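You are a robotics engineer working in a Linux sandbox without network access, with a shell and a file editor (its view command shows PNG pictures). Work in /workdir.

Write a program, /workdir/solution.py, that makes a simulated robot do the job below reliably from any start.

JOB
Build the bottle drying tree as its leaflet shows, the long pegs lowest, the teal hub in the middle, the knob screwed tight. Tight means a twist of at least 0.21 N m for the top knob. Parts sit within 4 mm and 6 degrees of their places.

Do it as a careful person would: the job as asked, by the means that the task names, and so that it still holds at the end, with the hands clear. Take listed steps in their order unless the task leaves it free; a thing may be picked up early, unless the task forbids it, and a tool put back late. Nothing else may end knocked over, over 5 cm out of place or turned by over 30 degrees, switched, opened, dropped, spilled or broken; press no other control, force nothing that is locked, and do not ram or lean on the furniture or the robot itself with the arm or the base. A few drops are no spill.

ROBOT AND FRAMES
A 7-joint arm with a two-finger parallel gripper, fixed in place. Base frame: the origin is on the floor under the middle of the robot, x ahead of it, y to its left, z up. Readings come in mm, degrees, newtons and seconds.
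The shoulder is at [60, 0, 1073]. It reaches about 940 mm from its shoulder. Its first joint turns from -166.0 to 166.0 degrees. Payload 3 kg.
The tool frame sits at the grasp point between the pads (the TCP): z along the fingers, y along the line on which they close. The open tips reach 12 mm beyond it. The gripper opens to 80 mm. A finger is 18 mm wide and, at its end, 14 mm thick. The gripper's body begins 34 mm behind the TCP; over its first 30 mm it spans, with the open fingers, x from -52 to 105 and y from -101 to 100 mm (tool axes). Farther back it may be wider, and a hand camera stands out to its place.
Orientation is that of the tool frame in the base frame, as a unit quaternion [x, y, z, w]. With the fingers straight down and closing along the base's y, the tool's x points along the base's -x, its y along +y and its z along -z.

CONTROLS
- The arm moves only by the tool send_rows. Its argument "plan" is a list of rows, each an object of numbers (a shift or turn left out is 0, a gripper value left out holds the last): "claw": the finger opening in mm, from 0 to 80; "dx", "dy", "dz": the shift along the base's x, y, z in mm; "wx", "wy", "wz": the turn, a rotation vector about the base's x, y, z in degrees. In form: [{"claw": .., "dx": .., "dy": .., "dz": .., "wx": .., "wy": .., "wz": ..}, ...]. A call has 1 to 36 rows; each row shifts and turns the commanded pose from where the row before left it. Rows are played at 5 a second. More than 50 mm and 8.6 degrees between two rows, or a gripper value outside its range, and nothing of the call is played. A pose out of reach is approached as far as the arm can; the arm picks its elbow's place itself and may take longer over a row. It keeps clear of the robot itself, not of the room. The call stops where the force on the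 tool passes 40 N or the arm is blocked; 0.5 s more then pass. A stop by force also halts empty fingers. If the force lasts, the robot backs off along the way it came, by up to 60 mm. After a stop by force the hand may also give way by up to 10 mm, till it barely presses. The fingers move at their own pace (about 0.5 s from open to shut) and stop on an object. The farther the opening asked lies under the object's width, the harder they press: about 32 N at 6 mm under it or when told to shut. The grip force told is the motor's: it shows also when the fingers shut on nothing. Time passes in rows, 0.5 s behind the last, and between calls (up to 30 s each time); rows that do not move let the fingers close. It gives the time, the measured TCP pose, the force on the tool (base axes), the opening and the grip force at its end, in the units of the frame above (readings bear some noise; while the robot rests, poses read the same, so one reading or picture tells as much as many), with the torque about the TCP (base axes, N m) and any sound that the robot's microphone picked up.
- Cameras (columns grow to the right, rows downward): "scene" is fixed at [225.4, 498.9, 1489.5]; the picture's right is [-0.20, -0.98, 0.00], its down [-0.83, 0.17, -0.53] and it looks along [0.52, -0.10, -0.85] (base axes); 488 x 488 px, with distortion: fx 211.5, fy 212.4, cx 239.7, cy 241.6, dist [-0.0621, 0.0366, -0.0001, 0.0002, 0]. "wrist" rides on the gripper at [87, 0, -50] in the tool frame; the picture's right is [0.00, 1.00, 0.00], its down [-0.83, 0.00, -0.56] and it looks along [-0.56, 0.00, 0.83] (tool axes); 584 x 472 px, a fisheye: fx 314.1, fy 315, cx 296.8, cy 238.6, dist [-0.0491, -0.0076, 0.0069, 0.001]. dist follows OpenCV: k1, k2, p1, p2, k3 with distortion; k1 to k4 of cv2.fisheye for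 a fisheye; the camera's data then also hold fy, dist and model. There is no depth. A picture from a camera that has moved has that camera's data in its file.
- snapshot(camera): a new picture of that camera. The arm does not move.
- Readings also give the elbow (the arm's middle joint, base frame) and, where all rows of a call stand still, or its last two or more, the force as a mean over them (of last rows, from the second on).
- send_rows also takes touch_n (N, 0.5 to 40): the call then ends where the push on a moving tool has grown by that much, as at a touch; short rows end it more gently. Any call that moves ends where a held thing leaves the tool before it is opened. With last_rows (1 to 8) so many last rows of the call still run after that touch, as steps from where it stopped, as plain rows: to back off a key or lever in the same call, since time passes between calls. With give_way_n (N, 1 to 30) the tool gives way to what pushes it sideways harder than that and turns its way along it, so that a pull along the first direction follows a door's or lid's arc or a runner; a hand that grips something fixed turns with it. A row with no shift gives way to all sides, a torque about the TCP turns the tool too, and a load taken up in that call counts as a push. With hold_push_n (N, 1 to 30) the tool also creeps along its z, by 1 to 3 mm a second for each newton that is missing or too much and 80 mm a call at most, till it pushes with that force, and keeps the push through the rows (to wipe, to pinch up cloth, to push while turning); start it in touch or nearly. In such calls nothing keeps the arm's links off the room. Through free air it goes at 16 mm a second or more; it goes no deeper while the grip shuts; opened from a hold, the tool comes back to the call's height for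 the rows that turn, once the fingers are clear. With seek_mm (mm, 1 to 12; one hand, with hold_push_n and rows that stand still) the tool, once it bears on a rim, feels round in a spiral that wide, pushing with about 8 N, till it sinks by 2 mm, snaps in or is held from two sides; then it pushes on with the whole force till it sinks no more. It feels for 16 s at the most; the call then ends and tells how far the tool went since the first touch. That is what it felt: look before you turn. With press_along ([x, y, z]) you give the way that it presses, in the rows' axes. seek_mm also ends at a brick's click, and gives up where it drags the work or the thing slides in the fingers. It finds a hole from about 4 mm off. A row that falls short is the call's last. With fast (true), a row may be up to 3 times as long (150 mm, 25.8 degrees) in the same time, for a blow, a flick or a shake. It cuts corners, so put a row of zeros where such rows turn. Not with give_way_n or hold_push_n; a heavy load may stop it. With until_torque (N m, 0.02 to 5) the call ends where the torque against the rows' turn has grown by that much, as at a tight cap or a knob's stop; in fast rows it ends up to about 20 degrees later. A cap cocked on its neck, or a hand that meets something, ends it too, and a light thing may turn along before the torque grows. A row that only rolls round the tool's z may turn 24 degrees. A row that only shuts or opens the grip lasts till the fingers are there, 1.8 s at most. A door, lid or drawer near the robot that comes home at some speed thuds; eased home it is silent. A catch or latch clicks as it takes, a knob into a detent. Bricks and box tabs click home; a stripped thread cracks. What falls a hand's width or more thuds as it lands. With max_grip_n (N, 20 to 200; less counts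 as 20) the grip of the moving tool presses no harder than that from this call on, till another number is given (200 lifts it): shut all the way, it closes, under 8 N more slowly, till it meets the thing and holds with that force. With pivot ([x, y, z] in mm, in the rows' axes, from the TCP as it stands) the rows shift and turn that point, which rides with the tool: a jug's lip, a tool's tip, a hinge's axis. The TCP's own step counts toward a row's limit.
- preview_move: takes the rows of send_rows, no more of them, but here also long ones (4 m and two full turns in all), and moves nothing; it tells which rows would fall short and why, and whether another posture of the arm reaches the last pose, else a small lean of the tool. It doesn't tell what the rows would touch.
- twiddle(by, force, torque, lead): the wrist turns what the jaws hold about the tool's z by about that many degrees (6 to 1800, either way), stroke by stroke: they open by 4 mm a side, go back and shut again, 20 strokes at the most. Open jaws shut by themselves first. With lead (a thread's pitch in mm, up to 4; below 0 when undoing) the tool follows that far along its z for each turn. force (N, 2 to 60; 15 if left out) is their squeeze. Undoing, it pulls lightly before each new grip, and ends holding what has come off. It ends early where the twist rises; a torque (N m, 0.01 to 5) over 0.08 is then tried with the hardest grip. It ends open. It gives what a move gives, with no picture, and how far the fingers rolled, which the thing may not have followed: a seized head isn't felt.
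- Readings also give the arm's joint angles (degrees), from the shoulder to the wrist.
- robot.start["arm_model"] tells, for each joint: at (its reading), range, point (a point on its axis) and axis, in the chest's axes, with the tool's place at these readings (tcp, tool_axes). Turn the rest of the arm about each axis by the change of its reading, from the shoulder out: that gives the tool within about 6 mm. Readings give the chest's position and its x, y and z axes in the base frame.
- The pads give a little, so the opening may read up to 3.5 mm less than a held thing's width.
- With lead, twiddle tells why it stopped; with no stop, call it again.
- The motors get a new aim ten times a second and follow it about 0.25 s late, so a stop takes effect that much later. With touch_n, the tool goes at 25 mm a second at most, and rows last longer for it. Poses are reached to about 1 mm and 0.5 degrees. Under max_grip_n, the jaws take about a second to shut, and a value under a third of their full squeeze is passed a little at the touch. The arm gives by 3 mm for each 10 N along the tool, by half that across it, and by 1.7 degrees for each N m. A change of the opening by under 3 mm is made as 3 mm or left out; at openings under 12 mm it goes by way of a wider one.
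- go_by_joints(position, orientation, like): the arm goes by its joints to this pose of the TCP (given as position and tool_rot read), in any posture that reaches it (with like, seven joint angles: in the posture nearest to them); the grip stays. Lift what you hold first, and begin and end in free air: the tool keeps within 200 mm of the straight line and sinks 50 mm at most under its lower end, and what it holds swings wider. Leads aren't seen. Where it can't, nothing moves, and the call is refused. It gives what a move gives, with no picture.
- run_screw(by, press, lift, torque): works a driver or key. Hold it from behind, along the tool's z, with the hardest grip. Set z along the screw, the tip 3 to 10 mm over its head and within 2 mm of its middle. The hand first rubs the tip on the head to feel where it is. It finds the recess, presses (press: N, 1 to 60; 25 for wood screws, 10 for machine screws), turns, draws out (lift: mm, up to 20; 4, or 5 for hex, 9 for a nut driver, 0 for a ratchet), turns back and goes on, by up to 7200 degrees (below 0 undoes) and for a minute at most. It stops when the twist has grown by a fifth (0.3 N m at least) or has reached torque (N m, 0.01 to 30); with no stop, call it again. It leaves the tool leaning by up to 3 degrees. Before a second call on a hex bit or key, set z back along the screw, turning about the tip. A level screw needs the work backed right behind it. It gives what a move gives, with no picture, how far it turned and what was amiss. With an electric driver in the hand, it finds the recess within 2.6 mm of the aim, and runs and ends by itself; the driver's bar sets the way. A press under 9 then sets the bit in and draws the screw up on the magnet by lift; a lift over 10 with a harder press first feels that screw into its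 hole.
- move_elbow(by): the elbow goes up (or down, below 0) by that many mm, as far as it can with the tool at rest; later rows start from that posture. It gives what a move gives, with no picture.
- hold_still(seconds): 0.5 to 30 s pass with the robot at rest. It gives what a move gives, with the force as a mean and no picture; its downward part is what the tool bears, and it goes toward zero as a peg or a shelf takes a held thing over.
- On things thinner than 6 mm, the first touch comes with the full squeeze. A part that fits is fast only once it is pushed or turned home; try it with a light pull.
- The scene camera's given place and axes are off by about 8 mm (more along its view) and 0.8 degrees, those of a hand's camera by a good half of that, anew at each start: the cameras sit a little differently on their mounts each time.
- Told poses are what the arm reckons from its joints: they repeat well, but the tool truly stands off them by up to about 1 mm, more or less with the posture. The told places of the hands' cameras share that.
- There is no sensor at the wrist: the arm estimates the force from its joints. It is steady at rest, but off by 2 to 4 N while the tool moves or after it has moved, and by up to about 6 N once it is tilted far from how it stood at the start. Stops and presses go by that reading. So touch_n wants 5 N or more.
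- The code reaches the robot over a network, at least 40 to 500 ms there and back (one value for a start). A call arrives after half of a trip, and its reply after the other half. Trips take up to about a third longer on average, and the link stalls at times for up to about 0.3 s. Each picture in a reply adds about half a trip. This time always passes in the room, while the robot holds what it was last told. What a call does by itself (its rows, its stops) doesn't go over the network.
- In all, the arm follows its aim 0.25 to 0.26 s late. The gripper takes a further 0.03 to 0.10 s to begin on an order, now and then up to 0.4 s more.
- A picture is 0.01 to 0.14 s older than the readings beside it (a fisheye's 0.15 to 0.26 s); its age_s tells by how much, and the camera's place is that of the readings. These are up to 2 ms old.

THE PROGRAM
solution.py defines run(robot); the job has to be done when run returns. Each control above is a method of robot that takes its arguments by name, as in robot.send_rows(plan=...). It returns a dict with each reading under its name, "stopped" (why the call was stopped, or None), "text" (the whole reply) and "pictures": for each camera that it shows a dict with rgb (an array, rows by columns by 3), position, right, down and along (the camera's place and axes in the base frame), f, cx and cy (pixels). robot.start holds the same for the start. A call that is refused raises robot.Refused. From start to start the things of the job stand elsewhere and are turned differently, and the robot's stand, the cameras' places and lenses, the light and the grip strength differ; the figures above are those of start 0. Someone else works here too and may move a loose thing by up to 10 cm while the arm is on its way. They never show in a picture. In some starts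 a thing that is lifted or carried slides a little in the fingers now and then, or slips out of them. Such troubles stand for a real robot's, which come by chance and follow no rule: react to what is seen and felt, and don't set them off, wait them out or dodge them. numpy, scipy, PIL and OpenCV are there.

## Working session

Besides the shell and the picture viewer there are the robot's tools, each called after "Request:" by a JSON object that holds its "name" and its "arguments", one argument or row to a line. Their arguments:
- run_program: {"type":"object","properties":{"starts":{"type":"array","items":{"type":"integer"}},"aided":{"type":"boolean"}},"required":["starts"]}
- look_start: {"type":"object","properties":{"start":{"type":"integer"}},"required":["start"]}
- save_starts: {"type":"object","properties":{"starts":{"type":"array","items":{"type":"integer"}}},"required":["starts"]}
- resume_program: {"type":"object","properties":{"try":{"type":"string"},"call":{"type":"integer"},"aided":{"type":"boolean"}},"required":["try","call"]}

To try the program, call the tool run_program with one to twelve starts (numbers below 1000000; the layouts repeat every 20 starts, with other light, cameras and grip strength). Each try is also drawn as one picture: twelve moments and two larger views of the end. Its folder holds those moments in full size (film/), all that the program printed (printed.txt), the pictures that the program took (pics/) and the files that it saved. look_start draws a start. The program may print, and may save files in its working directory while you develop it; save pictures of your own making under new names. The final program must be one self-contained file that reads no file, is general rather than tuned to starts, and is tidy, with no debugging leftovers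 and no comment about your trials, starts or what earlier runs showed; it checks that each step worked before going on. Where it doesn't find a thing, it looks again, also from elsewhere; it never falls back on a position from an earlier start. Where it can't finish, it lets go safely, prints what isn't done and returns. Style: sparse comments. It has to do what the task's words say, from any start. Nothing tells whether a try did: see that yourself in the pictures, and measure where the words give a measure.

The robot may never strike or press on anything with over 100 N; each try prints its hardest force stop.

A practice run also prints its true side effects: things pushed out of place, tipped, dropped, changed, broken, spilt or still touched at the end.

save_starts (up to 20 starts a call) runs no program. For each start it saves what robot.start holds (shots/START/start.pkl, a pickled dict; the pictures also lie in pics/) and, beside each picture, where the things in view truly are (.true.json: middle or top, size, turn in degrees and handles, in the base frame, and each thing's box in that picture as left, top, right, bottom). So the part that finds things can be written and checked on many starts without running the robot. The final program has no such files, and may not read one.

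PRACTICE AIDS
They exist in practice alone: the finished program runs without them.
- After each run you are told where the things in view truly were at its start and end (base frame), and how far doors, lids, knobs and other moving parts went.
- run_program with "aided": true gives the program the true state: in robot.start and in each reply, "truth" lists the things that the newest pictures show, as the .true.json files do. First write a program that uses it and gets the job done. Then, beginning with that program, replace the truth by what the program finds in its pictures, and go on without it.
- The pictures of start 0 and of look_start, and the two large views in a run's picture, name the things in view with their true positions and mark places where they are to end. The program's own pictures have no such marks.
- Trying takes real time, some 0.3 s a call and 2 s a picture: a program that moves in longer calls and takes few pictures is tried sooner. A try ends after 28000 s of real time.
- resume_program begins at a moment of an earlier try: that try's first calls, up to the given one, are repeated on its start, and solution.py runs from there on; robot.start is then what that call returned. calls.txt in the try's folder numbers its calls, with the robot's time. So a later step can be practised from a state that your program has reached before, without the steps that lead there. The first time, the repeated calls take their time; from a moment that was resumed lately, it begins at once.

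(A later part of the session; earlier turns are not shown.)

```bash
cd /workdir && for s in 72 73 74 75 76 77; do echo "== $s"; grep -E "DROPPED|TROUBLE|fallen|searched|odd|take .*tilt [1-9]|put Rest" runs/019_start$s/notes.txt | cut -c1-170; done
```

```text
== 72
  45   37 v9 searched {}
 141   96 v15 put Rest [-198.6   54.4    0. ]
 195  133 v19    odd long peg [558. 573. 895.] r 94 up 133 tilt 36
 217  144 v20    odd long peg [535. 551. 845.] r 62 up 83 tilt 38
 249  164 v23    odd long peg [424. 439. 894.] r 95 up 132 tilt 35
 273  174 v24    odd long peg [446. 462. 845.] r 64 up 83 tilt 38
 310  195 v27    odd long peg [559. 440. 895.] r 95 up 133 tilt 35
 340  207 v28    odd long peg [537. 463. 845.] r 63 up 83 tilt 38
 369  224 v31    odd long peg [422. 573. 894.] r 96 up 132 tilt 35
 398  235 v32    odd long peg [446. 550. 845.] r 63 up 83 tilt 37
 506  303 v41    odd short peg [492. 590. 933.] r 83 up 171 tilt 35
 541  316 v42    odd short peg [491. 558. 883.] r 51 up 121 tilt 37
 584  341 v45    odd short peg [576. 507. 933.] r 85 up 171 tilt 35
 616  352 v46    odd short peg [543. 506. 883.] r 52 up 121 tilt 38
 655  375 v48 DROPPED short row 11/12 r 95 up 185
 660  378 v48 TROUBLE Trouble('the short peg slipped out of the fingers')
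 666  382 v49    odd short peg [455. 255. 768.] r 254 up 6 tilt 90
 717  415 v57 fallen short [416.3 244.2 771. ] (array([455.6, 255.4, 766.6]), 90, 'true d[-0.6 -0.4  1.4] yaw -34')
 717  415 v57 searched {}
 722  415 v57 take short [499.7 264.7 767.2] tilt 91 pitch 58
 745  433 v58 TROUBLE Trouble('the fingers missed the short peg')
 753  439 v59    odd short peg [ 86.  78. 146.] r 590 up -616 tilt 90
 805  468 v67 fallen short [527.3 166.2 747. ] (array([556.1, 155. , 725.7]), 51, '')
 806  468 v67 searched {}
 868  499 v70    odd short peg [492. 421. 932.] r 86 up 170 tilt 35
 902  510 v71    odd short peg [493. 453. 883.] r 54 up 121 tilt 38
 950  538 v74    odd short peg [406. 506. 932.] r 85 up 170 tilt 35
 979  549 v75    odd short peg [439. 506. 883.] r 52 up 121 tilt 37
1005  563 v77 DROPPED white row 5/14 r 120 up 243
1010  566 v77 TROUBLE Trouble('the white hub slipped out of the fingers')
1052  595 v85 searched {}
1172  653 v92    odd short peg [550. 567. 985.] r 84 up 223 tilt 35
1206  664 v93    odd short peg [528. 543. 935.] r 52 up 173 tilt 37
1257  692 v96    odd short peg [432. 446. 985.] r 85 up 223 tilt 35
1295  703 v97    odd short peg [454. 469. 935.] r 53 up 173 tilt 37
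1346  728 v100    odd short peg [430. 567. 984.] r 86 up 222 tilt 35
1387  740 v101    odd short peg [454. 543. 935.] r 52 up 173 tilt 38
1391  740 v101 TROUBLE Trouble('there is no way to take a short peg to its place')
1397  740 v101 TROUBLE Trouble('there is no way to take a short peg to its place')
1401  740 v101 TROUBLE Trouble('there is no way to take a short peg to its place')
== 73
  44   41 v9 searched {}
  69   62 v11 DROPPED white row 6/17 r 128 up 189
  71   65 v11 TROUBLE Trouble('the white hub slipped out of the fingers')
 114  106 v19 searched {}
 207  166 v25 put Rest [-197.2   59.4    0. ]
 267  208 v29    odd long peg [488. 572. 895.] r 94 up 133 tilt 35
 292  220 v30    odd long peg [463. 552. 845.] r 62 up 83 tilt 38
 328  240 v33    odd long peg [355. 437. 895.] r 96 up 133 tilt 34
 363  254 v34    odd long peg [374. 463. 845.] r 64 up 83 tilt 38
 398  274 v36 DROPPED long row 16/26 r 146 up 292
 402  277 v36 TROUBLE Trouble('the long peg slipped out of the fingers')
 407  281 v37    odd long peg [374. 301. 768.] r 210 up 6 tilt 90
 445  312 v45 fallen long [325.9 275.9 768. ] (array([375.2, 300.5, 767.5]), 90, 'true d[-1.2  0.5  0.5] yaw -16')
 445  312 v45 searched {}
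 447  312 v45 take long [430.7 329.2 768.1] tilt 91 pitch 58
 469  328 v47    odd long peg [380. 277. 814.] r 232 up 52 tilt 92
 559  383 v53    odd long peg [486. 437. 895.] r 94 up 133 tilt 35
 585  395 v54    odd long peg [464. 460. 845.] r 62 up 83 tilt 37
 614  415 v56 DROPPED long row 7/11 r 116 up 162
 618  419 v56 TROUBLE Trouble('the long peg slipped out of the fingers')
 623  423 v57    odd long peg [266. 570. 768.] r 169 up 6 tilt 90
 672  456 v65 fallen long [216.4 592.4 771. ] (array([267.8, 569.7, 767.7]), 90, 'true d[-1.8  0.3  0.3] yaw 22')
 672  456 v65 searched {}
 679  456 v65 take long [324.7 543.8 768. ] tilt 90 pitch -106
 705  478 v67    odd long peg [266. 570. 813.] r 169 up 51 tilt 90
 706  478 v67 put Rest [-292.8   50.2    0. ]
 720  486 v68    odd long peg [127. 556. 810.] r 299 up 48 tilt 90
 740  500 v69    odd long peg [129. 558. 768.] r 298 up 6 tilt 90
 782  532 v77 fallen long [177.4 530.9 771. ] (array([129.8, 558.4, 768.4]), 90, 'true d[-0.8 -0.4 -0.4] yaw 17')
 782  532 v77 searched {}
 786  532 v77 take long [ 75.3 589.1 769.2] tilt 91 pitch -90
 867  584 v82 DROPPED long row 10/13 r 116 up 162
 871  588 v82 TROUBLE Trouble('the long peg slipped out of the fingers')
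 876  592 v83    odd long peg [309. 600. 768.] r 147 up 6 tilt 90
 916  624 v91 fallen long [259.9 577.4 768. ] (array([310.2, 600. , 768. ]), 90, 'true d[-1.2  0.   0. ] yaw -18')
 916  624 v91 searched {}
 917  624 v91 take long [367.3 625.4 768.1] tilt 90 pitch -78
 937  640 v93    odd long peg [310. 601. 813.] r 147 up 51 tilt 90
 994  678 v97    odd long peg [356. 576. 895.] r 97 up 133 tilt 35
1019  690 v98    odd long peg [377. 552. 845.] r 65 up 83 tilt 38
1112  746 v105    odd short peg [420. 422. 933.] r 83 up 171 tilt 35
1136  758 v106    odd short peg [420. 454. 883.] r 51 up 121 tilt 37
1178  782 v109    odd short peg [421. 590. 933.] r 85 up 171 tilt 35
1207  794 v110    odd short peg [421. 558. 883.] r 53 up 121 tilt 38
1243  817 v113    odd short peg [505. 505. 932.] r 83 up 170 tilt 35
1273  829 v114    odd short peg [472. 505. 883.] r 50 up 121 tilt 37
1305  852 v116 DROPPED short row 9/24 r 137 up 253
1310  855 v116 TROUBLE Trouble('the short peg slipped out of the fingers')
1314  859 v117    odd short peg [514. 389. 768.] r 148 up 6 tilt 90
1355  892 v125 fallen short [487.9 415.4 771. ] (array([515.1, 387.5, 768. ]), 89, 'true d[-1.1  1.5  0. ] yaw -4')
1355  892 v125 searched {}
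1359  892 v125 take short [544.4 353.4 767.9] tilt 90 pitch 90
1380  909 v127    odd short peg [514. 388. 813.] r 149 up 51 tilt 90
1380  909 v127 put Rest [-292.8   50.2    0. ]
1393  917 v128    odd short peg [127. 556. 809.] r 299 up 47 tilt 90
1414  933 v129    odd short peg [128. 554. 768.] r 298 up 6 tilt 90
1454  966 v137 fallen short [ 96.4 533.9 768. ] (array([129.3, 554.3, 768.1]), 90, 'true d[-1.3 -0.3 -0.1] yaw -14')
1454  966 v137 searched {}
1456  966 v137 take short [168.1 577.2 768.2] tilt 90 pitch -90
1477  983 v139    odd short peg [128. 554. 814.] r 298 up 52 tilt 89
1554 1027 v142 DROPPED short row 18/24 r 111 up 208
1558 1030 v142 TROUBLE Trouble('the short peg slipped out of the fingers')
1563 1034 v143    odd short peg [327. 377. 768.] r 160 up 6 tilt 90
1627 1088 v154 fallen short [355.9 349.4 768. ] (array([327.7, 377.2, 768.1]), 90, 'true d[-0.7 -0.2 -0.1] yaw 3')
1627 1088 v154 searched {}
1629 1088 v154 take short [294.9 408.1 768.6] tilt 91 pitch -68
1650 1103 v156    odd short peg [331. 384. 813.] r 152 up 51 tilt 90
1805 1174 v166    odd short peg [338. 508. 934.] r 84 up 172 tilt 35
1832 1185 v167    odd short peg [368. 507. 883.] r 54 up 121 tilt 38
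1932 1246 v175    odd short peg [480. 566. 984.] r 84 up 222 tilt 35
1960 1258 v176    odd short peg [458. 542. 935.] r 51 up 173 tilt 38
1995 1281 v179    odd short peg [360. 448. 985.] r 84 up 223 tilt 35
2021 1292 v180    odd short peg [383. 469. 935.] r 53 up 173 tilt 38
2055 1315 v183    odd short peg [362. 567. 984.] r 86 up 222 tilt 35
2087 1326 v184    odd short peg [384. 543. 935.] r 53 up 173 tilt 38
2111 1345 v187    odd short peg [481. 446. 985.] r 84 up 223 tilt 35
2137 1357 v188    odd short peg [459. 470. 935.] r 51 up 173 tilt 37
== 74
  39   31 v9 searched {}
  64   52 v11 DROPPED white row 7/16 r 97 up 219
  66   54 v11 TROUBLE Trouble('the white hub slipped out of the fingers')
  72   60 v12    odd peg hub [234. 400. 794.] r 190 up 32 tilt 64
 124   99 v23 fallen white [236.2 400.2 810. ] (array([233.6, 399.8, 793.8]), 63, 'true d[0.4 0.2 0.2] yaw -19')
 124   99 v23 searched {}
 124   99 v23 take white [256.9 400.6 782.3] tilt 64 pitch 20
 143  115 v25    odd peg hub [234. 400. 839.] r 190 up 77 tilt 63
 143  115 v25 put Rest [-293.5   45.6    0. ]
 239  181 v32 put Rest [ 145.1 -109.4    0. ]
 296  218 v36    odd long peg [354. 368. 895.] r 94 up 133 tilt 35
 317  228 v37    odd long peg [375. 392. 845.] r 63 up 83 tilt 37
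 357  253 v40    odd long peg [490. 501. 895.] r 96 up 133 tilt 35
 382  264 v41    odd long peg [465. 479. 845.] r 63 up 83 tilt 37
 410  283 v43 DROPPED long row 19/26 r 117 up 218
 414  286 v43 TROUBLE Trouble('the long peg slipped out of the fingers')
 420  291 v44    odd long peg [450. 363. 789.] r 77 up 27 tilt 98
 464  326 v52 fallen long [416.2 407.7 783. ] (array([449.5, 362.1, 789.8]), 99, 'true d[ 0.5  0.9 -0.8] yaw -24')
 464  326 v52 searched {}
 470  326 v52 take long [483.9 310.9 799.7] tilt 99 pitch -122
 492  347 v54    odd long peg [449. 364. 833.] r 76 up 71 tilt 98
 492  347 v54 put Rest [-215.7   38.6    0. ]
 503  354 v55    odd long peg [220. 460. 811.] r 202 up 49 tilt 92
 519  367 v56    odd long peg [216. 452. 768.] r 205 up 6 tilt 90
 555  396 v64 fallen long [167.2 478.2 771. ] (array([215.5, 451.7, 768.2]), 90, 'true d[ 0.5  0.3 -0.2] yaw 15')
 555  396 v64 searched {}
 557  396 v64 take long [269.6 420.4 768.6] tilt 90 pitch -90
 577  413 v66    odd long peg [215. 452. 813.] r 206 up 51 tilt 90
 646  456 v69 DROPPED long row 20/28 r 121 up 243
 651  458 v69 TROUBLE Trouble('the long peg slipped out of the fingers')
 656  462 v70    odd long peg [540. 326. 768.] r 161 up 6 tilt 90
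 702  490 v78 fallen long [570.7 373.2 768. ] (array([540. , 325.4, 768.4]), 89, 'true d[ 0.   0.6 -0.4] yaw 12')
 702  490 v78 searched {}
 704  490 v78 take long [506.2 272.8 768.4] tilt 90 pitch 68
 723  504 v80    odd long peg [541. 326. 813.] r 162 up 51 tilt 90
 793  546 v84    odd long peg [487. 367. 896.] r 95 up 134 tilt 34
 820  557 v85    odd long peg [465. 391. 845.] r 62 up 83 tilt 37
 846  574 v87 DROPPED long row 2/9 r 168 up 148
 849  576 v87 TROUBLE Trouble('the long peg slipped out of the fingers')
 853  579 v88    odd long peg [272. 617. 768.] r 235 up 6 tilt 90
 890  608 v96 fallen long [260.2 671.7 771. ] (array([271.5, 617.2, 768. ]), 90, 'true d[ 0.5 -0.2 -0. ] yaw -35')
 890  608 v96 searched {}
 895  608 v96 take long [282.  555.6 768.2] tilt 90 pitch 78
 914  624 v98    odd long peg [260. 615. 813.] r 242 up 51 tilt 90
 914  624 v98 put Rest [-229.9   52.7    0. ]
 921  627 v99    odd long peg [128. 479. 810.] r 296 up 48 tilt 89
 937  638 v100    odd long peg [127. 480. 768.] r 297 up 6 tilt 90
 971  667 v108 fallen long [126.7 535.2 771. ] (array([127. , 479.8, 768.5]), 89, 'true d[-0.   0.2 -0.5] yaw 45')
 971  667 v108 searched {}
 974  667 v108 take long [127.2 417.3 768.4] tilt 90 pitch -90
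1052  721 v113 DROPPED long row 11/15 r 115 up 162
1055  724 v113 TROUBLE Trouble('the long peg slipped out of the fingers')
1059  728 v114    odd long peg [306. 495. 780.] r 130 up 18 tilt 102
1096  756 v122 fallen long [270.7 538.2 771. ] (array([305.3, 494.7, 780.5]), 102, 'true d[ 0.7  0.3 -0.5] yaw -20')
1096  756 v122 searched {}
1109  756 v122 take long [340.9 445.  793.7] tilt 102 pitch 78
1128  776 v124    odd long peg [305. 495. 825.] r 131 up 63 tilt 102
1129  776 v124 put Rest [-293.5   45.6    0. ]
1185  820 v134 fallen long [125.2 536.7 771. ] (array([127. , 481.2, 767.9]), 89, 'true d[0.  0.8 0.1] yaw -44')
1185  820 v134 searched {}
1188  820 v134 take long [127.1 418.7 767.9] tilt 90 pitch -90
1274  874 v140    odd long peg [356. 499. 899.] r 91 up 137 tilt 39
1285  880 v141    odd long peg [370. 484. 869.] r 71 up 107 tilt 40
1359  914 v149    odd long peg [352. 503. 895.] r 97 up 133 tilt 33
1371  919 v150    odd long peg [366. 487. 865.] r 76 up 103 tilt 33
1398  931 v152 TROUBLE Trouble('the long peg would not go in')
1538  987 v164 put Rest [-229.9   52.7    0. ]
1547  991 v165    odd long peg [127. 478. 852.] r 297 up 90 tilt 47
1571 1003 v167    odd long peg [128. 489. 768.] r 298 up 6 tilt 90
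1608 1032 v175 fallen long [128.2 542.7 771. ] (array([128.4, 488.5, 768.3]), 90, 'true d[-0.4  0.5 -0.3] yaw 44')
1608 1032 v175 searched {}
1611 1032 v175 take long [127.4 426.  768.4] tilt 90 pitch -90
1633 1051 v177    odd long peg [129. 489. 813.] r 297 up 51 tilt 90
1701 1089 v180 DROPPED long row 14/15 r 116 up 162
1705 1091 v180 TROUBLE Trouble('the long peg slipped out of the fingers')
== 75
  39   34 v9 searched {}
  63   53 v11 DROPPED white row 9/18 r 115 up 236
  65   56 v11 TROUBLE Trouble('the white hub slipped out of the fingers')
 100   86 v19 searched {}
 190  148 v26    odd long peg [559. 644. 896.] r 96 up 134 tilt 35
 212  159 v27    odd long peg [536. 620. 845.] r 63 up 83 tilt 37
 250  182 v30    odd long peg [424. 510. 894.] r 94 up 132 tilt 35
 272  192 v31    odd long peg [446. 532. 845.] r 63 up 83 tilt 38
 307  213 v34    odd long peg [559. 510. 895.] r 94 up 133 tilt 35
 332  224 v35    odd long peg [536. 531. 845.] r 63 up 83 tilt 38
 363  243 v38    odd long peg [425. 644. 895.] r 95 up 133 tilt 35
 390  254 v39    odd long peg [447. 621. 845.] r 64 up 83 tilt 38
 415  275 v41 DROPPED teal row 0/18 r 305 up 89
 418  277 v41 TROUBLE Trouble('the teal hub slipped out of the fingers')
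 454  308 v49 searched {}
 539  358 v55 DROPPED short row 0/23 r 315 up 172
 542  360 v55 TROUBLE Trouble('the short peg slipped out of the fingers')
 560  376 v60 searched {}
 597  399 v63    odd short peg [491. 662. 933.] r 86 up 171 tilt 34
 624  410 v64    odd short peg [491. 628. 883.] r 52 up 121 tilt 38
 661  432 v66 DROPPED short row 16/18 r 96 up 187
 665  435 v66 TROUBLE Trouble('the short peg slipped out of the fingers')
 671  440 v67    odd short peg [602. 587. 782.] r 111 up 20 tilt 110
 722  477 v75 fallen short [640.  583.1 771. ] (array([601.9, 586.7, 781.1]), 109, 'true d[0.1 0.3 0.9] yaw -34')
 722  477 v75 searched {}
 786  510 v78    odd short peg [578. 577. 933.] r 86 up 171 tilt 35
 814  522 v79    odd short peg [544. 576. 883.] r 52 up 121 tilt 38
 873  551 v82    odd short peg [493. 491. 932.] r 85 up 170 tilt 35
 899  562 v83    odd short peg [491. 524. 883.] r 52 up 121 tilt 37
 941  589 v86    odd short peg [406. 576. 932.] r 86 up 170 tilt 35
 966  600 v87    odd short peg [439. 578. 883.] r 53 up 121 tilt 37
 992  615 v89 DROPPED white row 9/14 r 11 up 255
 996  618 v89 TROUBLE Trouble('the white hub slipped out of the fingers')
1002  623 v90    odd peg hub [472. 631. 862.] r 59 up 100 tilt 58
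1055  664 v101 fallen white [468.  672.1 906. ] None
1083  681 v104 fallen white [522.  702.1 810. ] None
1108  698 v107 fallen white [468.  639.1 894. ] None
1127  714 v110 fallen white [257.5 740.6 813. ] None
1177  754 v119 fallen white [546.  690.1 822. ] None
1199  770 v122 fallen white [582.  582.1 939. ] None
1223  789 v125 fallen white [550.5 690.1 792. ] None
1245  806 v128 fallen white [570.  625.6 882. ] None
1295  847 v137 fallen white [535.5 678.1 870. ] None
1318  864 v140 fallen white [663.  583.6 798. ] None
1341  881 v143 fallen white [582.  633.1 834. ] None
1359  898 v146 searched {'white': 1}
1359  898 v146 TROUBLE Trouble('no white hub was found')
1418  943 v158 fallen white [466.5 672.1 906. ] None
1440  960 v161 fallen white [519.  693.1 822. ] None
1462  977 v164 fallen white [468.  639.1 894. ] None
1484  994 v167 fallen white [257.5 740.6 810. ] None
1533 1033 v176 fallen white [585.  585.1 936. ] None
1557 1052 v179 fallen white [532.5 696.1 822. ] None
1581 1070 v182 fallen white [250.  766.1 786. ] None
1607 1089 v185 fallen white [663.  583.6 798. ] None
1668 1134 v194 fallen white [543.  714.1 786. ] None
1695 1152 v197 fallen white [257.5 752.6 798. ] None
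1723 1171 v200 fallen white [609.  643.6 786. ] None
1748 1189 v203 fallen white [582.  633.1 834. ] None
1748 1189 v203 searched {'white': 1}
1748 1189 v203 TROUBLE Trouble('no white hub was found')
1814 1240 v215 fallen white [466.5 672.1 906. ] None
1837 1258 v218 fallen white [519.  696.1 819. ] None
1858 1275 v221 fallen white [468.  639.1 894. ] None
1880 1292 v224 fallen white [257.5 740.6 810. ] None
1925 1330 v233 fallen white [582.  585.1 939. ] None
1947 1349 v236 fallen white [531.  696.1 822. ] None
1969 1367 v239 fallen white [250.  766.1 786. ] None
1993 1386 v242 fallen white [609.  643.6 786. ] None
2046 1433 v251 fallen white [543.  714.1 786. ] None
2069 1452 v254 fallen white [663.  583.6 798. ] None
2091 1469 v257 fallen white [583.5 636.1 828. ] None
2106 1486 v260 searched {'white': 1}
2106 1486 v260 TROUBLE Trouble('no white hub was found')
== 76
  38   30 v9 searched {}
  63   51 v11 DROPPED white row 9/17 r 96 up 248
  66   54 v11 TROUBLE Trouble('the white hub slipped out of the fingers')
 100   84 v19 searched {}
 215  150 v26    odd long peg [557. 574. 895.] r 95 up 133 tilt 35
 238  161 v27    odd long peg [535. 550. 845.] r 62 up 83 tilt 37
 274  180 v30    odd long peg [424. 439. 894.] r 95 up 132 tilt 35
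 297  190 v31    odd long peg [446. 461. 845.] r 64 up 83 tilt 38
 334  210 v34    odd long peg [558. 440. 895.] r 95 up 133 tilt 35
 358  221 v35    odd long peg [536. 462. 845.] r 64 up 83 tilt 37
 382  238 v38    odd long peg [423. 572. 894.] r 94 up 132 tilt 35
 405  249 v39    odd long peg [447. 551. 845.] r 62 up 83 tilt 38
 496  307 v46    odd short peg [489. 591. 933.] r 84 up 171 tilt 35
 521  318 v47    odd short peg [490. 558. 883.] r 51 up 121 tilt 37
 560  342 v50    odd short peg [575. 506. 932.] r 85 up 170 tilt 35
 593  354 v51    odd short peg [543. 506. 883.] r 53 up 121 tilt 37
 628  374 v53 DROPPED short row 7/15 r 114 up 207
 632  377 v53 TROUBLE Trouble('the short peg slipped out of the fingers')
 637  381 v54    odd short peg [570. 331. 768.] r 193 up 6 tilt 90
 691  413 v62 fallen short [568.3 293.6 774. ] (array([569.2, 332.1, 767.8]), 90, 'true d[ 0.8 -1.1  0.2] yaw 44')
 691  413 v62 searched {}
 700  413 v62 take short [568.7 377.1 768. ] tilt 90 pitch -90
 723  431 v64    odd short peg [560. 331. 814.] r 189 up 52 tilt 90
 723  431 v64 put Rest [-216.5   33.9    0. ]
 735  437 v65    odd short peg [321. 531. 809.] r 171 up 47 tilt 89
 752  448 v66    odd short peg [322. 531. 768.] r 170 up 6 tilt 90
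 792  475 v74 fallen short [287.8 511.1 765. ] (array([320.9, 531.6, 767.3]), 90, 'true d[ 1.1 -0.6  0.7] yaw -17')
 792  475 v74 searched {}
 799  475 v74 take short [359.7 554.3 767.4] tilt 90 pitch 58
 821  493 v76    odd short peg [325. 524. 812.] r 166 up 50 tilt 89
 830  498 v77    odd short peg [405. 505. 933.] r 85 up 171 tilt 34
 857  508 v78    odd short peg [439. 505. 883.] r 51 up 121 tilt 38
 891  531 v81    odd short peg [493. 420. 933.] r 87 up 171 tilt 35
 916  541 v82    odd short peg [492. 453. 883.] r 54 up 121 tilt 38
1003  594 v89    odd short peg [549. 567. 985.] r 84 up 223 tilt 35
1030  604 v90    odd short peg [527. 543. 935.] r 52 up 173 tilt 37
1030  604 v90 TROUBLE Trouble('the short peg did not stay home in its socket')
1034  604 v90 take short [507.9 525.4 905.5] tilt 39 pitch -42
1054  616 v92    odd short peg [547. 563. 970.] r 80 up 208 tilt 37
1179  672 v104 TROUBLE Trouble('the short peg would not go in')
1382  767 v119 DROPPED short row 12/17 r 106 up 236
1386  770 v119 TROUBLE Trouble('the short peg slipped out of the fingers')
1390  772 v120    odd short peg [405. 386. 768.] r 148 up 6 tilt 90
1427  802 v128 fallen short [443.8 386.6 771. ] (array([404.2, 386.5, 767.8]), 90, 'true d[ 0.8 -0.5  0.2] yaw -42')
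1427  802 v128 searched {}
1432  802 v128 take short [359.3 383.4 767.8] tilt 90 pitch -90
1456  820 v130    odd short peg [405. 386. 813.] r 148 up 51 tilt 90
1456  820 v130 put Rest [-127.4  156.2    0. ]
1465  825 v131    odd short peg [292. 558. 809.] r 205 up 47 tilt 90
1486  840 v132    odd short peg [293. 556. 768.] r 203 up 6 tilt 90
1528  873 v140 fallen short [326.8 572.6 768. ] (array([291.7, 556. , 767.5]), 89, 'true d[ 1.3 -0.   0.5] yaw -15')
1528  873 v140 searched {}
1531  873 v140 take short [252.7 533.6 767.4] tilt 90 pitch -90
1627  932 v145 DROPPED short row 10/17 r 159 up 236
1632  934 v145 TROUBLE Trouble('the short peg slipped out of the fingers')
1637  937 v146    odd short peg [444. 357. 768.] r 157 up 6 tilt 90
1677  965 v154 fallen short [482.8 358.1 771. ] (array([443.2, 357.5, 767.4]), 89, 'true d[ 0.8 -0.5  0.6] yaw -44')
1677  965 v154 searched {}
1679  965 v154 take short [398.2 355.4 767.3] tilt 90 pitch -68
1705  980 v156    odd short peg [448. 370. 813.] r 143 up 51 tilt 90
1798 1027 v161 DROPPED short row 12/17 r 106 up 236
1803 1030 v161 TROUBLE Trouble('the short peg slipped out of the fingers')
== 77
  41   33 v9 searched {}
 123   89 v15 put Rest [-198.1   56.2    0. ]
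 178  126 v19    odd long peg [593. 538. 894.] r 94 up 132 tilt 35
 198  137 v20    odd long peg [572. 514. 845.] r 62 up 83 tilt 38
 231  158 v23    odd long peg [458. 403. 894.] r 97 up 132 tilt 34
 254  168 v24    odd long peg [481. 426. 845.] r 64 up 83 tilt 38
 291  190 v27    odd long peg [593. 402. 894.] r 95 up 132 tilt 35
 316  200 v28    odd long peg [572. 427. 845.] r 62 up 83 tilt 37
 346  218 v31    odd long peg [459. 537. 895.] r 96 up 133 tilt 35
 371  229 v32    odd long peg [483. 515. 845.] r 63 up 83 tilt 38
 457  284 v39    odd short peg [612. 471. 933.] r 84 up 171 tilt 35
 481  295 v40    odd short peg [579. 470. 883.] r 51 up 121 tilt 38
 522  319 v43    odd short peg [526. 556. 932.] r 86 up 170 tilt 35
 550  330 v44    odd short peg [527. 522. 883.] r 52 up 121 tilt 38
 582  348 v46 DROPPED short row 2/23 r 296 up 233
 587  351 v46 TROUBLE Trouble('the short peg slipped out of the fingers')
 609  367 v51 searched {}
 643  385 v54    odd short peg [442. 471. 932.] r 86 up 170 tilt 35
 674  396 v55    odd short peg [474. 471. 883.] r 54 up 121 tilt 38
 707  414 v57 DROPPED short row 6/16 r 139 up 205
 712  417 v57 TROUBLE Trouble('the short peg slipped out of the fingers')
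 717  421 v58    odd short peg [617. 268. 768.] r 221 up 6 tilt 90
 760  450 v66 fallen short [598.1 233.4 771. ] (array([617.3, 267.9, 768.6]), 90, 'true d[-0.3  0.1 -0.6] yaw 17')
 760  450 v66 searched {}
 801  475 v68 DROPPED short row 8/21 r 152 up 263
 805  478 v68 TROUBLE Trouble('the short peg slipped out of the fingers')
 811  483 v69    odd short peg [648. 295. 768.] r 213 up 6 tilt 90
 811  483 v69    odd short peg [582. 288. 768.] r 190 up 6 tilt 90
 865  526 v80 fallen short [563.6 254.4 768. ] (array([582.6, 287.6, 768.5]), 90, 'true d[-0.6  0.4 -0.5] yaw 14')
 865  526 v80 searched {}
 872  526 v80 take short [605.8 326.2 769. ] tilt 91 pitch -90
 893  543 v82    odd short peg [580. 287. 814.] r 191 up 52 tilt 89
 894  543 v82 put Rest [-279.4   31.2    0. ]
 908  552 v83    odd short peg [672. 361. 809.] r 181 up 47 tilt 88
 932  569 v84    odd short peg [672. 369. 768.] r 176 up 6 tilt 90
 932  569 v84    odd short peg [646. 284. 768.] r 221 up 6 tilt 90
 981  608 v95 fallen short [634.1 368.4 768. ] (array([673.1, 368.7, 768.1]), 90, 'true d[-1.1  0.3 -0.1] yaw 45')
 981  608 v95 searched {}
 984  608 v95 take short [718.1 368.  768.7] tilt 91 pitch -90
1010  627 v97    odd short peg [672. 369. 813.] r 176 up 51 tilt 89
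1087  668 v100 DROPPED short row 3/16 r 247 up 207
1091  671 v100 TROUBLE Trouble('the short peg slipped out of the fingers')
```

```bash
cd /workdir && for s in 78 79 80 81 82 83; do echo "== $s"; grep -E "DROPPED|TROUBLE|fallen|searched|odd|take .*tilt [1-9]|put Rest" runs/019_start$s/notes.txt | cut -c1-170; done
```

```text
== 78
  47   38 v9 searched {}
 140  100 v15 put Rest [-198.    56.4    0. ]
 202  142 v19    odd long peg [524. 608. 896.] r 95 up 134 tilt 35
 227  154 v20    odd long peg [501. 585. 845.] r 63 up 83 tilt 38
 258  176 v23    odd long peg [388. 474. 895.] r 96 up 133 tilt 35
 284  188 v24    odd long peg [411. 497. 845.] r 63 up 83 tilt 37
 326  216 v27    odd long peg [523. 474. 894.] r 95 up 132 tilt 35
 354  228 v28    odd long peg [502. 498. 845.] r 63 up 83 tilt 37
 381  248 v30 DROPPED long row 5/12 r 149 up 186
 384  251 v30 TROUBLE Trouble('the long peg slipped out of the fingers')
 390  256 v31    odd long peg [285. 729. 768.] r 254 up 6 tilt 90
 431  290 v39 fallen long [248.9 772.4 771. ] (array([285.3, 729.3, 767.6]), 90, 'true d[-0.3 -0.3  0.4] yaw -7')
 431  290 v39 searched {}
 435  290 v39 TROUBLE Trouble('there is no way to take a long peg to its place')
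 439  290 v39 TROUBLE Trouble('there is no way to take a long peg to its place')
 443  290 v39 TROUBLE Trouble('there is no way to take a long peg to its place')
== 79
  42   34 v9 searched {}
 151   97 v16 put Rest [-195.4   86.2    0. ]
 218  143 v20    odd long peg [319. 333. 895.] r 94 up 133 tilt 35
 239  154 v21    odd long peg [341. 356. 845.] r 62 up 83 tilt 37
 283  177 v24    odd long peg [452. 467. 895.] r 95 up 133 tilt 35
 309  189 v25    odd long peg [430. 444. 845.] r 63 up 83 tilt 37
 347  214 v28    odd long peg [453. 333. 895.] r 95 up 133 tilt 35
 372  225 v29    odd long peg [430. 354. 845.] r 64 up 83 tilt 37
 398  244 v32    odd long peg [319. 467. 896.] r 95 up 134 tilt 35
 430  257 v33    odd long peg [341. 444. 845.] r 63 up 83 tilt 37
 533  319 v40    odd short peg [386. 315. 932.] r 85 up 170 tilt 35
 561  330 v41    odd short peg [387. 348. 883.] r 52 up 121 tilt 37
 602  354 v43 DROPPED short row 18/29 r 49 up 311
 607  357 v43 TROUBLE Trouble('the short peg slipped out of the fingers')
 612  361 v44    odd short peg [521. 421. 768.] r 137 up 6 tilt 90
 664  397 v52 fallen short [553.5 396.8 768. ] (array([521.2, 420.5, 767.5]), 91, 'true d[-0.2  0.5  0.5] yaw 10')
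 664  397 v52 searched {}
 722  431 v55    odd short peg [301. 398. 933.] r 84 up 171 tilt 35
 753  443 v56    odd short peg [334. 399. 883.] r 51 up 121 tilt 37
 802  472 v59    odd short peg [385. 485. 932.] r 85 up 170 tilt 35
 830  484 v60    odd short peg [386. 452. 883.] r 52 up 121 tilt 38
 874  510 v63    odd short peg [471. 400. 931.] r 86 up 169 tilt 35
 905  521 v64    odd short peg [438. 401. 883.] r 53 up 121 tilt 38
1025  585 v71    odd short peg [326. 339. 985.] r 85 up 223 tilt 35
1053  596 v72    odd short peg [348. 363. 935.] r 53 up 173 tilt 37
1109  628 v75    odd short peg [445. 459. 985.] r 84 up 223 tilt 35
1146  642 v76    odd short peg [422. 438. 935.] r 53 up 173 tilt 38
1192  670 v78 DROPPED short row 19/24 r 96 up 249
1197  673 v78 TROUBLE Trouble('the short peg slipped out of the fingers')
1202  678 v79    odd short peg [263. 582. 768.] r 220 up 6 tilt 90
1248  716 v87 fallen short [504.  -30.7 765. ] (array([499.4, -10.7, 736.4]), 24, '')
1248  716 v87 searched {}
1256  716 v87 TROUBLE Trouble('there is no way to take a short peg to its place')
1263  716 v87 TROUBLE Trouble('there is no way to take a short peg to its place')
1271  716 v87 TROUBLE Trouble('there is no way to take a short peg to its place')
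== 80
  41   33 v9 searched {}
 130   87 v15 put Rest [  30.1 -169.4    0. ]
 183  124 v19    odd long peg [621. 562. 878.] r 82 up 117 tilt 35
 192  129 v20    odd long peg [614. 555. 868.] r 72 up 107 tilt 38
 196  131 v20 TROUBLE Trouble('the long peg could not be put in as it was held')
 199  132 v20 put Rest [-262.1   46.7    0. ]
 209  138 v21    odd long peg [311. 506. 841.] r 251 up 80 tilt 64
 218  144 v22    odd long peg [310. 506. 791.] r 252 up 30 tilt 60
 231  152 v23    odd long peg [392. 531. 839.] r 172 up 78 tilt 60
 251  168 v24    odd long peg [396. 534. 768.] r 168 up 7 tilt 90
 299  203 v32 fallen long [444.8 561.  768. ] (array([395.9, 533.9, 767. ]), 89, 'true d[0.1 0.1 1. ] yaw -16')
 299  203 v32 searched {}
 301  203 v32 take long [341.8 502.6 766.8] tilt 90 pitch -90
 322  220 v34    odd long peg [396. 534. 813.] r 168 up 52 tilt 90
 409  271 v39    odd long peg [607. 550. 845.] r 63 up 84 tilt 37
 440  293 v41 DROPPED long row 14/26 r 94 up 297
 443  295 v41 TROUBLE Trouble('the long peg slipped out of the fingers')
 447  299 v42    odd long peg [499. 611. 768.] r 123 up 7 tilt 90
 491  335 v50 fallen long [554.3 612.  768. ] (array([498.2, 610.3, 767.3]), 90, 'true d[0.8 0.7 0.7] yaw -44')
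 491  335 v50 searched {}
 532  363 v52 DROPPED long row 5/19 r 159 up 152
 535  366 v52 TROUBLE Trouble('the long peg slipped out of the fingers')
 539  370 v53    odd long peg [383. 543. 768.] r 183 up 7 tilt 90
 581  400 v61 fallen long [386.3 487.5 768. ] (array([382.5, 542.8, 767.2]), 90, 'true d[0.5 0.2 0.8] yaw -43')
 581  400 v61 searched {}
 584  400 v61 take long [377.7 605.1 767.3] tilt 90 pitch -90
 605  415 v63    odd long peg [385. 542. 813.] r 181 up 52 tilt 90
 693  461 v67    odd long peg [495. 440. 894.] r 94 up 133 tilt 35
 718  472 v68    odd long peg [518. 462. 845.] r 62 up 84 tilt 37
 759  496 v71    odd long peg [629. 439. 895.] r 95 up 134 tilt 35
 788  508 v72    odd long peg [607. 461. 845.] r 63 up 84 tilt 38
 792  508 v72 TROUBLE Trouble('there is no way to take a long peg to its place')
 799  508 v72 TROUBLE Trouble('there is no way to take a long peg to its place')
 807  508 v72 TROUBLE Trouble('there is no way to take a long peg to its place')
== 81
  43   35 v9 searched {}
  60   52 v10 TROUBLE Trouble('the white hub slipped out of the fingers')
  98   86 v18 searched {}
 190  140 v24 put Rest [-197.7   57.5    0. ]
 251  179 v28    odd long peg [489. 642. 894.] r 95 up 132 tilt 35
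 262  184 v29    odd long peg [471. 626. 869.] r 71 up 107 tilt 38
 272  190 v30    odd long peg [488. 642. 895.] r 94 up 133 tilt 35
 323  213 v35    odd long peg [471. 624. 869.] r 70 up 107 tilt 36
 358  229 v37    odd long peg [465. 621. 845.] r 63 up 83 tilt 37
 389  246 v39 DROPPED long row 3/12 r 140 up 147
 392  249 v39 TROUBLE Trouble('the long peg slipped out of the fingers')
 399  254 v40    odd long peg [312. 621. 768.] r 117 up 6 tilt 90
 440  287 v48 fallen long [320.  567.1 768. ] (array([311.7, 621.8, 767.9]), 90, 'true d[ 0.3 -0.8  0.1] yaw -36')
 440  287 v48 searched {}
 444  287 v48 take long [302.2 683.5 768. ] tilt 90 pitch -90
 463  304 v50    odd long peg [311. 621. 813.] r 118 up 51 tilt 90
 463  304 v50 put Rest [-293.2   47.4    0. ]
 469  308 v51    odd long peg [142. 610. 810.] r 281 up 48 tilt 90
 488  320 v52    odd long peg [144. 611. 768.] r 279 up 6 tilt 90
 522  348 v60 fallen long [171.5 562.6 768. ] (array([143.4, 610.8, 767.7]), 90, 'true d[0.6 0.2 0.3] yaw -15')
 522  348 v60 searched {}
 525  348 v60 take long [111.8 664.7 768. ] tilt 90 pitch -90
 596  395 v65 DROPPED long row 1/18 r 289 up 140
 601  398 v65 TROUBLE Trouble('the long peg slipped out of the fingers')
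 607  404 v66    odd long peg [ 55. 680. 768.] r 380 up 6 tilt 90
 647  432 v74 fallen long [ 50.  624.1 768. ] (array([ 55. , 679.4, 767.8]), 90, 'true d[-0.   0.6  0.2] yaw 40')
 647  432 v74 searched {}
 649  432 v74 take long [ 60.9 741.6 768.4] tilt 91 pitch -90
 668  446 v76    odd long peg [ 55. 680. 813.] r 380 up 51 tilt 90
 761  493 v82    odd long peg [353. 509. 895.] r 95 up 133 tilt 35
 787  503 v83    odd long peg [375. 532. 845.] r 63 up 83 tilt 38
 814  519 v86    odd long peg [353. 643. 896.] r 95 up 134 tilt 35
 840  530 v87    odd long peg [377. 622. 845.] r 63 up 83 tilt 37
 871  550 v90    odd long peg [486. 507. 895.] r 95 up 133 tilt 35
 896  561 v91    odd long peg [465. 531. 845.] r 63 up 83 tilt 38
 976  612 v97 DROPPED short row 20/27 r 80 up 205
 980  615 v97 TROUBLE Trouble('the short peg slipped out of the fingers')
 985  621 v98    odd short peg [488. 609. 788.] r 75 up 26 tilt 79
1024  652 v106 fallen short [515.  636.1 792. ] (array([487.2, 609.1, 787.9]), 79, 'true d[ 0.8 -0.1  0.1] yaw 1')
1024  652 v106 searched {}
1081  686 v109    odd short peg [420. 660. 932.] r 84 up 170 tilt 35
1106  698 v110    odd short peg [420. 628. 883.] r 52 up 121 tilt 37
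1156  731 v113    odd short peg [505. 576. 933.] r 84 up 171 tilt 35
1186  742 v114    odd short peg [472. 576. 883.] r 51 up 121 tilt 37
1232  770 v116 DROPPED short row 3/18 r 292 up 257
1236  772 v116 TROUBLE Trouble('the short peg slipped out of the fingers')
1256  789 v121 searched {}
1298  815 v124    odd short peg [420. 491. 932.] r 85 up 170 tilt 35
1327  826 v125    odd short peg [422. 524. 883.] r 52 up 121 tilt 37
1370  850 v127 DROPPED short row 12/22 r 56 up 254
1376  854 v127 TROUBLE Trouble('the short peg slipped out of the fingers')
1379  857 v128    odd short peg [456. 394. 768.] r 186 up 6 tilt 90
1417  887 v136 fallen short [453.5 355.6 768. ] (array([455.6, 394.5, 768.2]), 90, 'true d[ 0.4 -0.5 -0.2] yaw 42')
1417  887 v136 searched {}
1420  887 v136 take short [457.7 439.4 768.3] tilt 90 pitch -90
1438  900 v138    odd short peg [451. 395. 814.] r 184 up 52 tilt 90
1520  947 v142    odd short peg [337. 575. 932.] r 84 up 170 tilt 35
1559  960 v143    odd short peg [368. 577. 883.] r 53 up 121 tilt 38
1586  977 v145 DROPPED white row 6/14 r 92 up 247
1590  979 v145 TROUBLE Trouble('the white hub slipped out of the fingers')
1626 1007 v153 searched {}
1744 1066 v160    odd short peg [480. 635. 984.] r 84 up 222 tilt 35
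1781 1077 v161    odd short peg [458. 613. 935.] r 53 up 173 tilt 37
1829 1107 v164    odd short peg [361. 636. 985.] r 84 up 223 tilt 35
1860 1119 v165    odd short peg [384. 613. 935.] r 52 up 173 tilt 37
1898 1146 v168    odd short peg [361. 517. 984.] r 84 up 222 tilt 35
1923 1156 v169    odd short peg [383. 540. 935.] r 52 up 173 tilt 38
1928 1156 v169 TROUBLE Trouble('there is no way to take a short peg to its place')
1932 1156 v169 TROUBLE Trouble('there is no way to take a short peg to its place')
1937 1156 v169 TROUBLE Trouble('there is no way to take a short peg to its place')
== 82
  46   41 v9 searched {}
  73   65 v11 TROUBLE Trouble('the white hub slipped out of the fingers')
 140  119 v23 fallen white [303.4 494.2 759. ] None
 167  142 v26 fallen white [189.4 687.7 750. ] None
 197  163 v29 fallen white [259.9 749.2 768. ] None
 221  182 v32 fallen white [399.9 605.7 918. ] None
 278  228 v41 fallen white [-104.6  612.7  783. ] None
 305  248 v44 fallen white [411.9 544.2 930. ] None
 329  268 v47 fallen white [363.9 608.7 942. ] None
 356  290 v50 fallen white [501.9 419.7 990. ] None
 418  343 v59 fallen white [393.9 545.7 954. ] None
 446  368 v62 fallen white [426.9 590.7 897. ] None
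 469  387 v65 fallen white [465.9 644.7 786. ] None
 495  407 v68 fallen white [471.9 545.7 966. ] None
 495  407 v68 searched {'white': 1}
 599  487 v81 fallen white [304.9 495.7 756. ] None
 629  509 v84 fallen white [187.9 686.2 753. ] None
 661  531 v87 fallen white [264.4 753.7 759. ] None
 689  551 v90 fallen white [399.9 608.7 918. ] None
 748  598 v99 fallen white [-104.6  614.2  780. ] None
 773  619 v102 fallen white [405.9 569.7 930. ] None
 801  639 v105 fallen white [393.9 533.7 975. ] None
 825  660 v108 fallen white [501.9 419.7 990. ] None
 887  713 v117 fallen white [465.9 644.7 786. ] None
 911  734 v120 fallen white [591.9 478.2 924. ] None
 933  754 v123 fallen white [591.9 515.7 798. ] None
 955  772 v126 fallen white [519.9 455.7 984. ] None
 955  772 v126 searched {'white': 1}
 955  772 v126 TROUBLE Trouble('no white hub was found')
1008  817 v135 fallen white [303.4 495.7 756. ] None
1032  838 v138 fallen white [187.9 686.2 750. ] None
1061  859 v141 fallen white [264.4 753.7 759. ] None
1087  879 v144 fallen white [384.9 677.7 843. ] None
1136  924 v153 fallen white [-104.6  612.7  780. ] None
1160  945 v156 fallen white [405.9 548.7 930. ] None
1181  965 v159 fallen white [390.9 545.7 954. ] None
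1205  986 v162 fallen white [501.9 419.7 990. ] None
1261 1038 v171 fallen white [465.9 644.7 786. ] None
1285 1059 v174 fallen white [447.9 590.7 882. ] None
1310 1079 v177 fallen white [591.9 482.7 924. ] None
1331 1098 v180 fallen white [591.9 515.7 798. ] None
1331 1098 v180 searched {'white': 1}
1331 1098 v180 TROUBLE Trouble('no white hub was found')
1381 1142 v189 fallen white [303.4 495.7 756. ] None
1406 1164 v192 fallen white [187.9 686.2 750. ] None
1431 1185 v195 fallen white [262.9 753.7 759. ] None
1454 1204 v198 fallen white [384.9 677.7 843. ] None
1506 1249 v207 fallen white [-104.6  614.2  780. ] None
1529 1270 v210 fallen white [405.9 548.7 930. ] None
1552 1289 v213 fallen white [390.9 545.7 957. ] None
1578 1311 v216 fallen white [501.9 419.7 990. ] None
1642 1364 v225 fallen white [465.9 644.7 786. ] None
1670 1384 v228 fallen white [591.9 479.7 924. ] None
1698 1405 v231 fallen white [591.9 514.2 798. ] None
1722 1424 v234 fallen white [495.9 547.2 939. ] None
1722 1424 v234 searched {'white': 1}
1722 1424 v234 TROUBLE Trouble('no white hub was found')
1762 1454 v236 DROPPED long row 21/24 r 112 up 157
1764 1457 v236 TROUBLE Trouble('the long peg slipped out of the fingers')
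1770 1463 v237    odd long peg [547. 484. 780.] r 129 up 18 tilt 104
1814 1500 v245 fallen white [498.9 599.7 813. ] None
1837 1520 v248 fallen white [607.9 500.2 762. ] None
1859 1540 v251 fallen white [507.9 560.7 840. ] None
1894 1575 v257 fallen long [600.4 491.2 771. ] (array([546.2, 483.6, 779.4]), 103, 'true d[0.8 0.4 0.6] yaw -43')
1943 1620 v266 fallen white [489.9 584.7 858. ] None
1988 1667 v275 fallen white [561.9 461.7 966. ] None
2039 1718 v284 fallen white [192.4 687.7 744. ] None
2062 1740 v287 fallen white [510.9 491.7 987. ] None
2084 1763 v290 fallen white [390.9 545.7 957. ] None
2105 1783 v293 fallen white [333.9 677.7 900. ] None
2105 1783 v293 searched {'white': 1}
2110 1783 v293 take long [486.3 474.1 794.3] tilt 104 pitch 106
2128 1807 v295    odd long peg [546. 481. 824.] r 128 up 62 tilt 101
2129 1807 v295 put Rest [-145.2  109.2    0. ]
2143 1818 v296    odd long peg [200. 513. 809.] r 220 up 47 tilt 89
2160 1835 v297    odd long peg [201. 513. 768.] r 219 up 6 tilt 90
2198 1874 v305 fallen white [229.9 518.2 768. ] None
2220 1897 v308 fallen white [154.9 677.2 789. ] None
2240 1917 v311 fallen white [408.9 677.7 819. ] None
2261 1936 v314 fallen white [265.9 756.7 753. ] None
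2281 1957 v317 fallen long [144.4 513.7 768. ] (array([200.4, 513.6, 767.6]), 90, 'true d[ 0.6 -0.6  0.4] yaw 44')
2324 2001 v326 fallen white [199.9 686.2 759. ] None
2344 2019 v329 fallen white [-104.6  612.7  783. ] None
2363 2037 v332 fallen white [-104.6  609.7  804. ] None
2384 2057 v335 fallen white [405.9 548.7 942. ] None
2431 2106 v344 fallen white [438.9 677.7 786. ] None
2452 2125 v347 fallen white [471.9 548.7 966. ] None
2472 2146 v350 fallen white [591.9 482.7 927. ] None
2493 2166 v353 fallen white [591.9 524.7 798. ] None
2493 2166 v353 searched {'white': 1}
2495 2166 v353 take long [262.9 513.1 767.6] tilt 90 pitch -90
2590 2247 v360 DROPPED long row 16/24 r 113 up 255
2593 2251 v360 TROUBLE Trouble('the long peg slipped out of the fingers')
2599 2258 v361    odd long peg [622. 472. 756.] r 204 up -6 tilt 90
2636 2294 v369 fallen white [504.9 587.7 822. ] None
2655 2312 v372 fallen white [619.9 495.7 750. ] None
2686 2345 v378 fallen white [564.9 434.7 954. ] None
2716 2382 v384 fallen long [661.9 434.2 759. ] (array([621.8, 472.2, 755.6]), 90, 'true d[ 0.2 -0.2  0.4] yaw 3')
2757 2426 v393 fallen white [489.9 584.7 858. ] None
2835 2517 v411 fallen white [591.9 524.7 834. ] None
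2859 2543 v414 fallen white [198.4 687.7 738. ] None
2878 2563 v417 fallen white [510.9 491.7 987. ] None
2897 2582 v420 fallen white [390.9 529.2 975. ] None
2897 2582 v420 searched {'white': 1}
2937 2619 v423    odd long peg [487. 574. 896.] r 95 up 134 tilt 35
2960 2631 v424    odd long peg [465. 550. 845.] r 63 up 83 tilt 37
2998 2659 v427    odd long peg [354. 439. 895.] r 94 up 133 tilt 35
3020 2670 v428    odd long peg [376. 461. 845.] r 63 up 83 tilt 38
3054 2697 v431    odd long peg [490. 439. 894.] r 97 up 132 tilt 35
3077 2710 v432    odd long peg [465. 462. 845.] r 63 up 83 tilt 37
3081 2710 v432 TROUBLE Trouble('there is no way to take a long peg to its place')
3085 2710 v432 TROUBLE Trouble('there is no way to take a long peg to its place')
3088 2710 v432 TROUBLE Trouble('there is no way to take a long peg to its place')
== 83
  46   36 v9 searched {}
 221  135 v24 put Rest [-199.2   52.3    0. ]
 269  166 v27 DROPPED long row 5/17 r 191 up 159
 272  169 v27 TROUBLE Trouble('the long peg slipped out of the fingers')
 278  174 v28    odd long peg [248. 408. 768.] r 209 up 6 tilt 90
 320  204 v36 fallen long [276.5 361.8 777. ] (array([249.9, 409.7, 770.7]), 88, 'true d[-1.9 -1.7 -2.7] yaw -6')
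 320  204 v36 searched {}
 330  204 v36 take long [218.5 463.7 769. ] tilt 88 pitch 58
 353  228 v38    odd long peg [250. 409. 813.] r 207 up 51 tilt 90
 353  228 v38 put Rest [ 147.3 -106.5    0. ]
 365  235 v39    odd long peg [162. 435. 811.] r 297 up 49 tilt 87
 379  246 v40    odd long peg [160. 435. 768.] r 299 up 6 tilt 89
 416  274 v48 fallen long [159.5 490.8 774. ] (array([159.9, 435.3, 772.4]), 89, 'true d[ 0.1 -0.3 -4.4] yaw -43')
 416  274 v48 searched {}
 418  274 v48 take long [160.1 372.8 771.8] tilt 89 pitch -90
 543  358 v62 TROUBLE Trouble('the long peg would not go in')
 659  420 v73    odd long peg [390. 328. 892.] r 98 up 130 tilt 35
 681  430 v74    odd long peg [412. 353. 845.] r 64 up 83 tilt 37
 730  458 v78    odd long peg [524. 469. 892.] r 97 up 130 tilt 36
 753  469 v79    odd long peg [497. 445. 845.] r 61 up 83 tilt 37
 796  498 v83    odd long peg [520. 337. 897.] r 89 up 135 tilt 36
 809  503 v84    odd long peg [505. 350. 869.] r 69 up 107 tilt 37
 843  518 v86    odd long peg [500. 355. 845.] r 62 up 83 tilt 38
 870  534 v88 DROPPED long row 5/9 r 114 up 162
 874  536 v88 TROUBLE Trouble('the long peg slipped out of the fingers')
 877  539 v89    odd long peg [402. 486. 768.] r 102 up 6 tilt 90
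 913  569 v97 fallen long [435.5 531.3 774. ] (array([402.7, 486.3, 772.7]), 89, 'true d[-0.7 -0.3 -4.7] yaw 7')
 913  569 v97 searched {}
 917  569 v97 TROUBLE Trouble('there is no way to take a long peg to its place')
 920  569 v97 TROUBLE Trouble('there is no way to take a long peg to its place')
 923  569 v97 TROUBLE Trouble('there is no way to take a long peg to its place')
```

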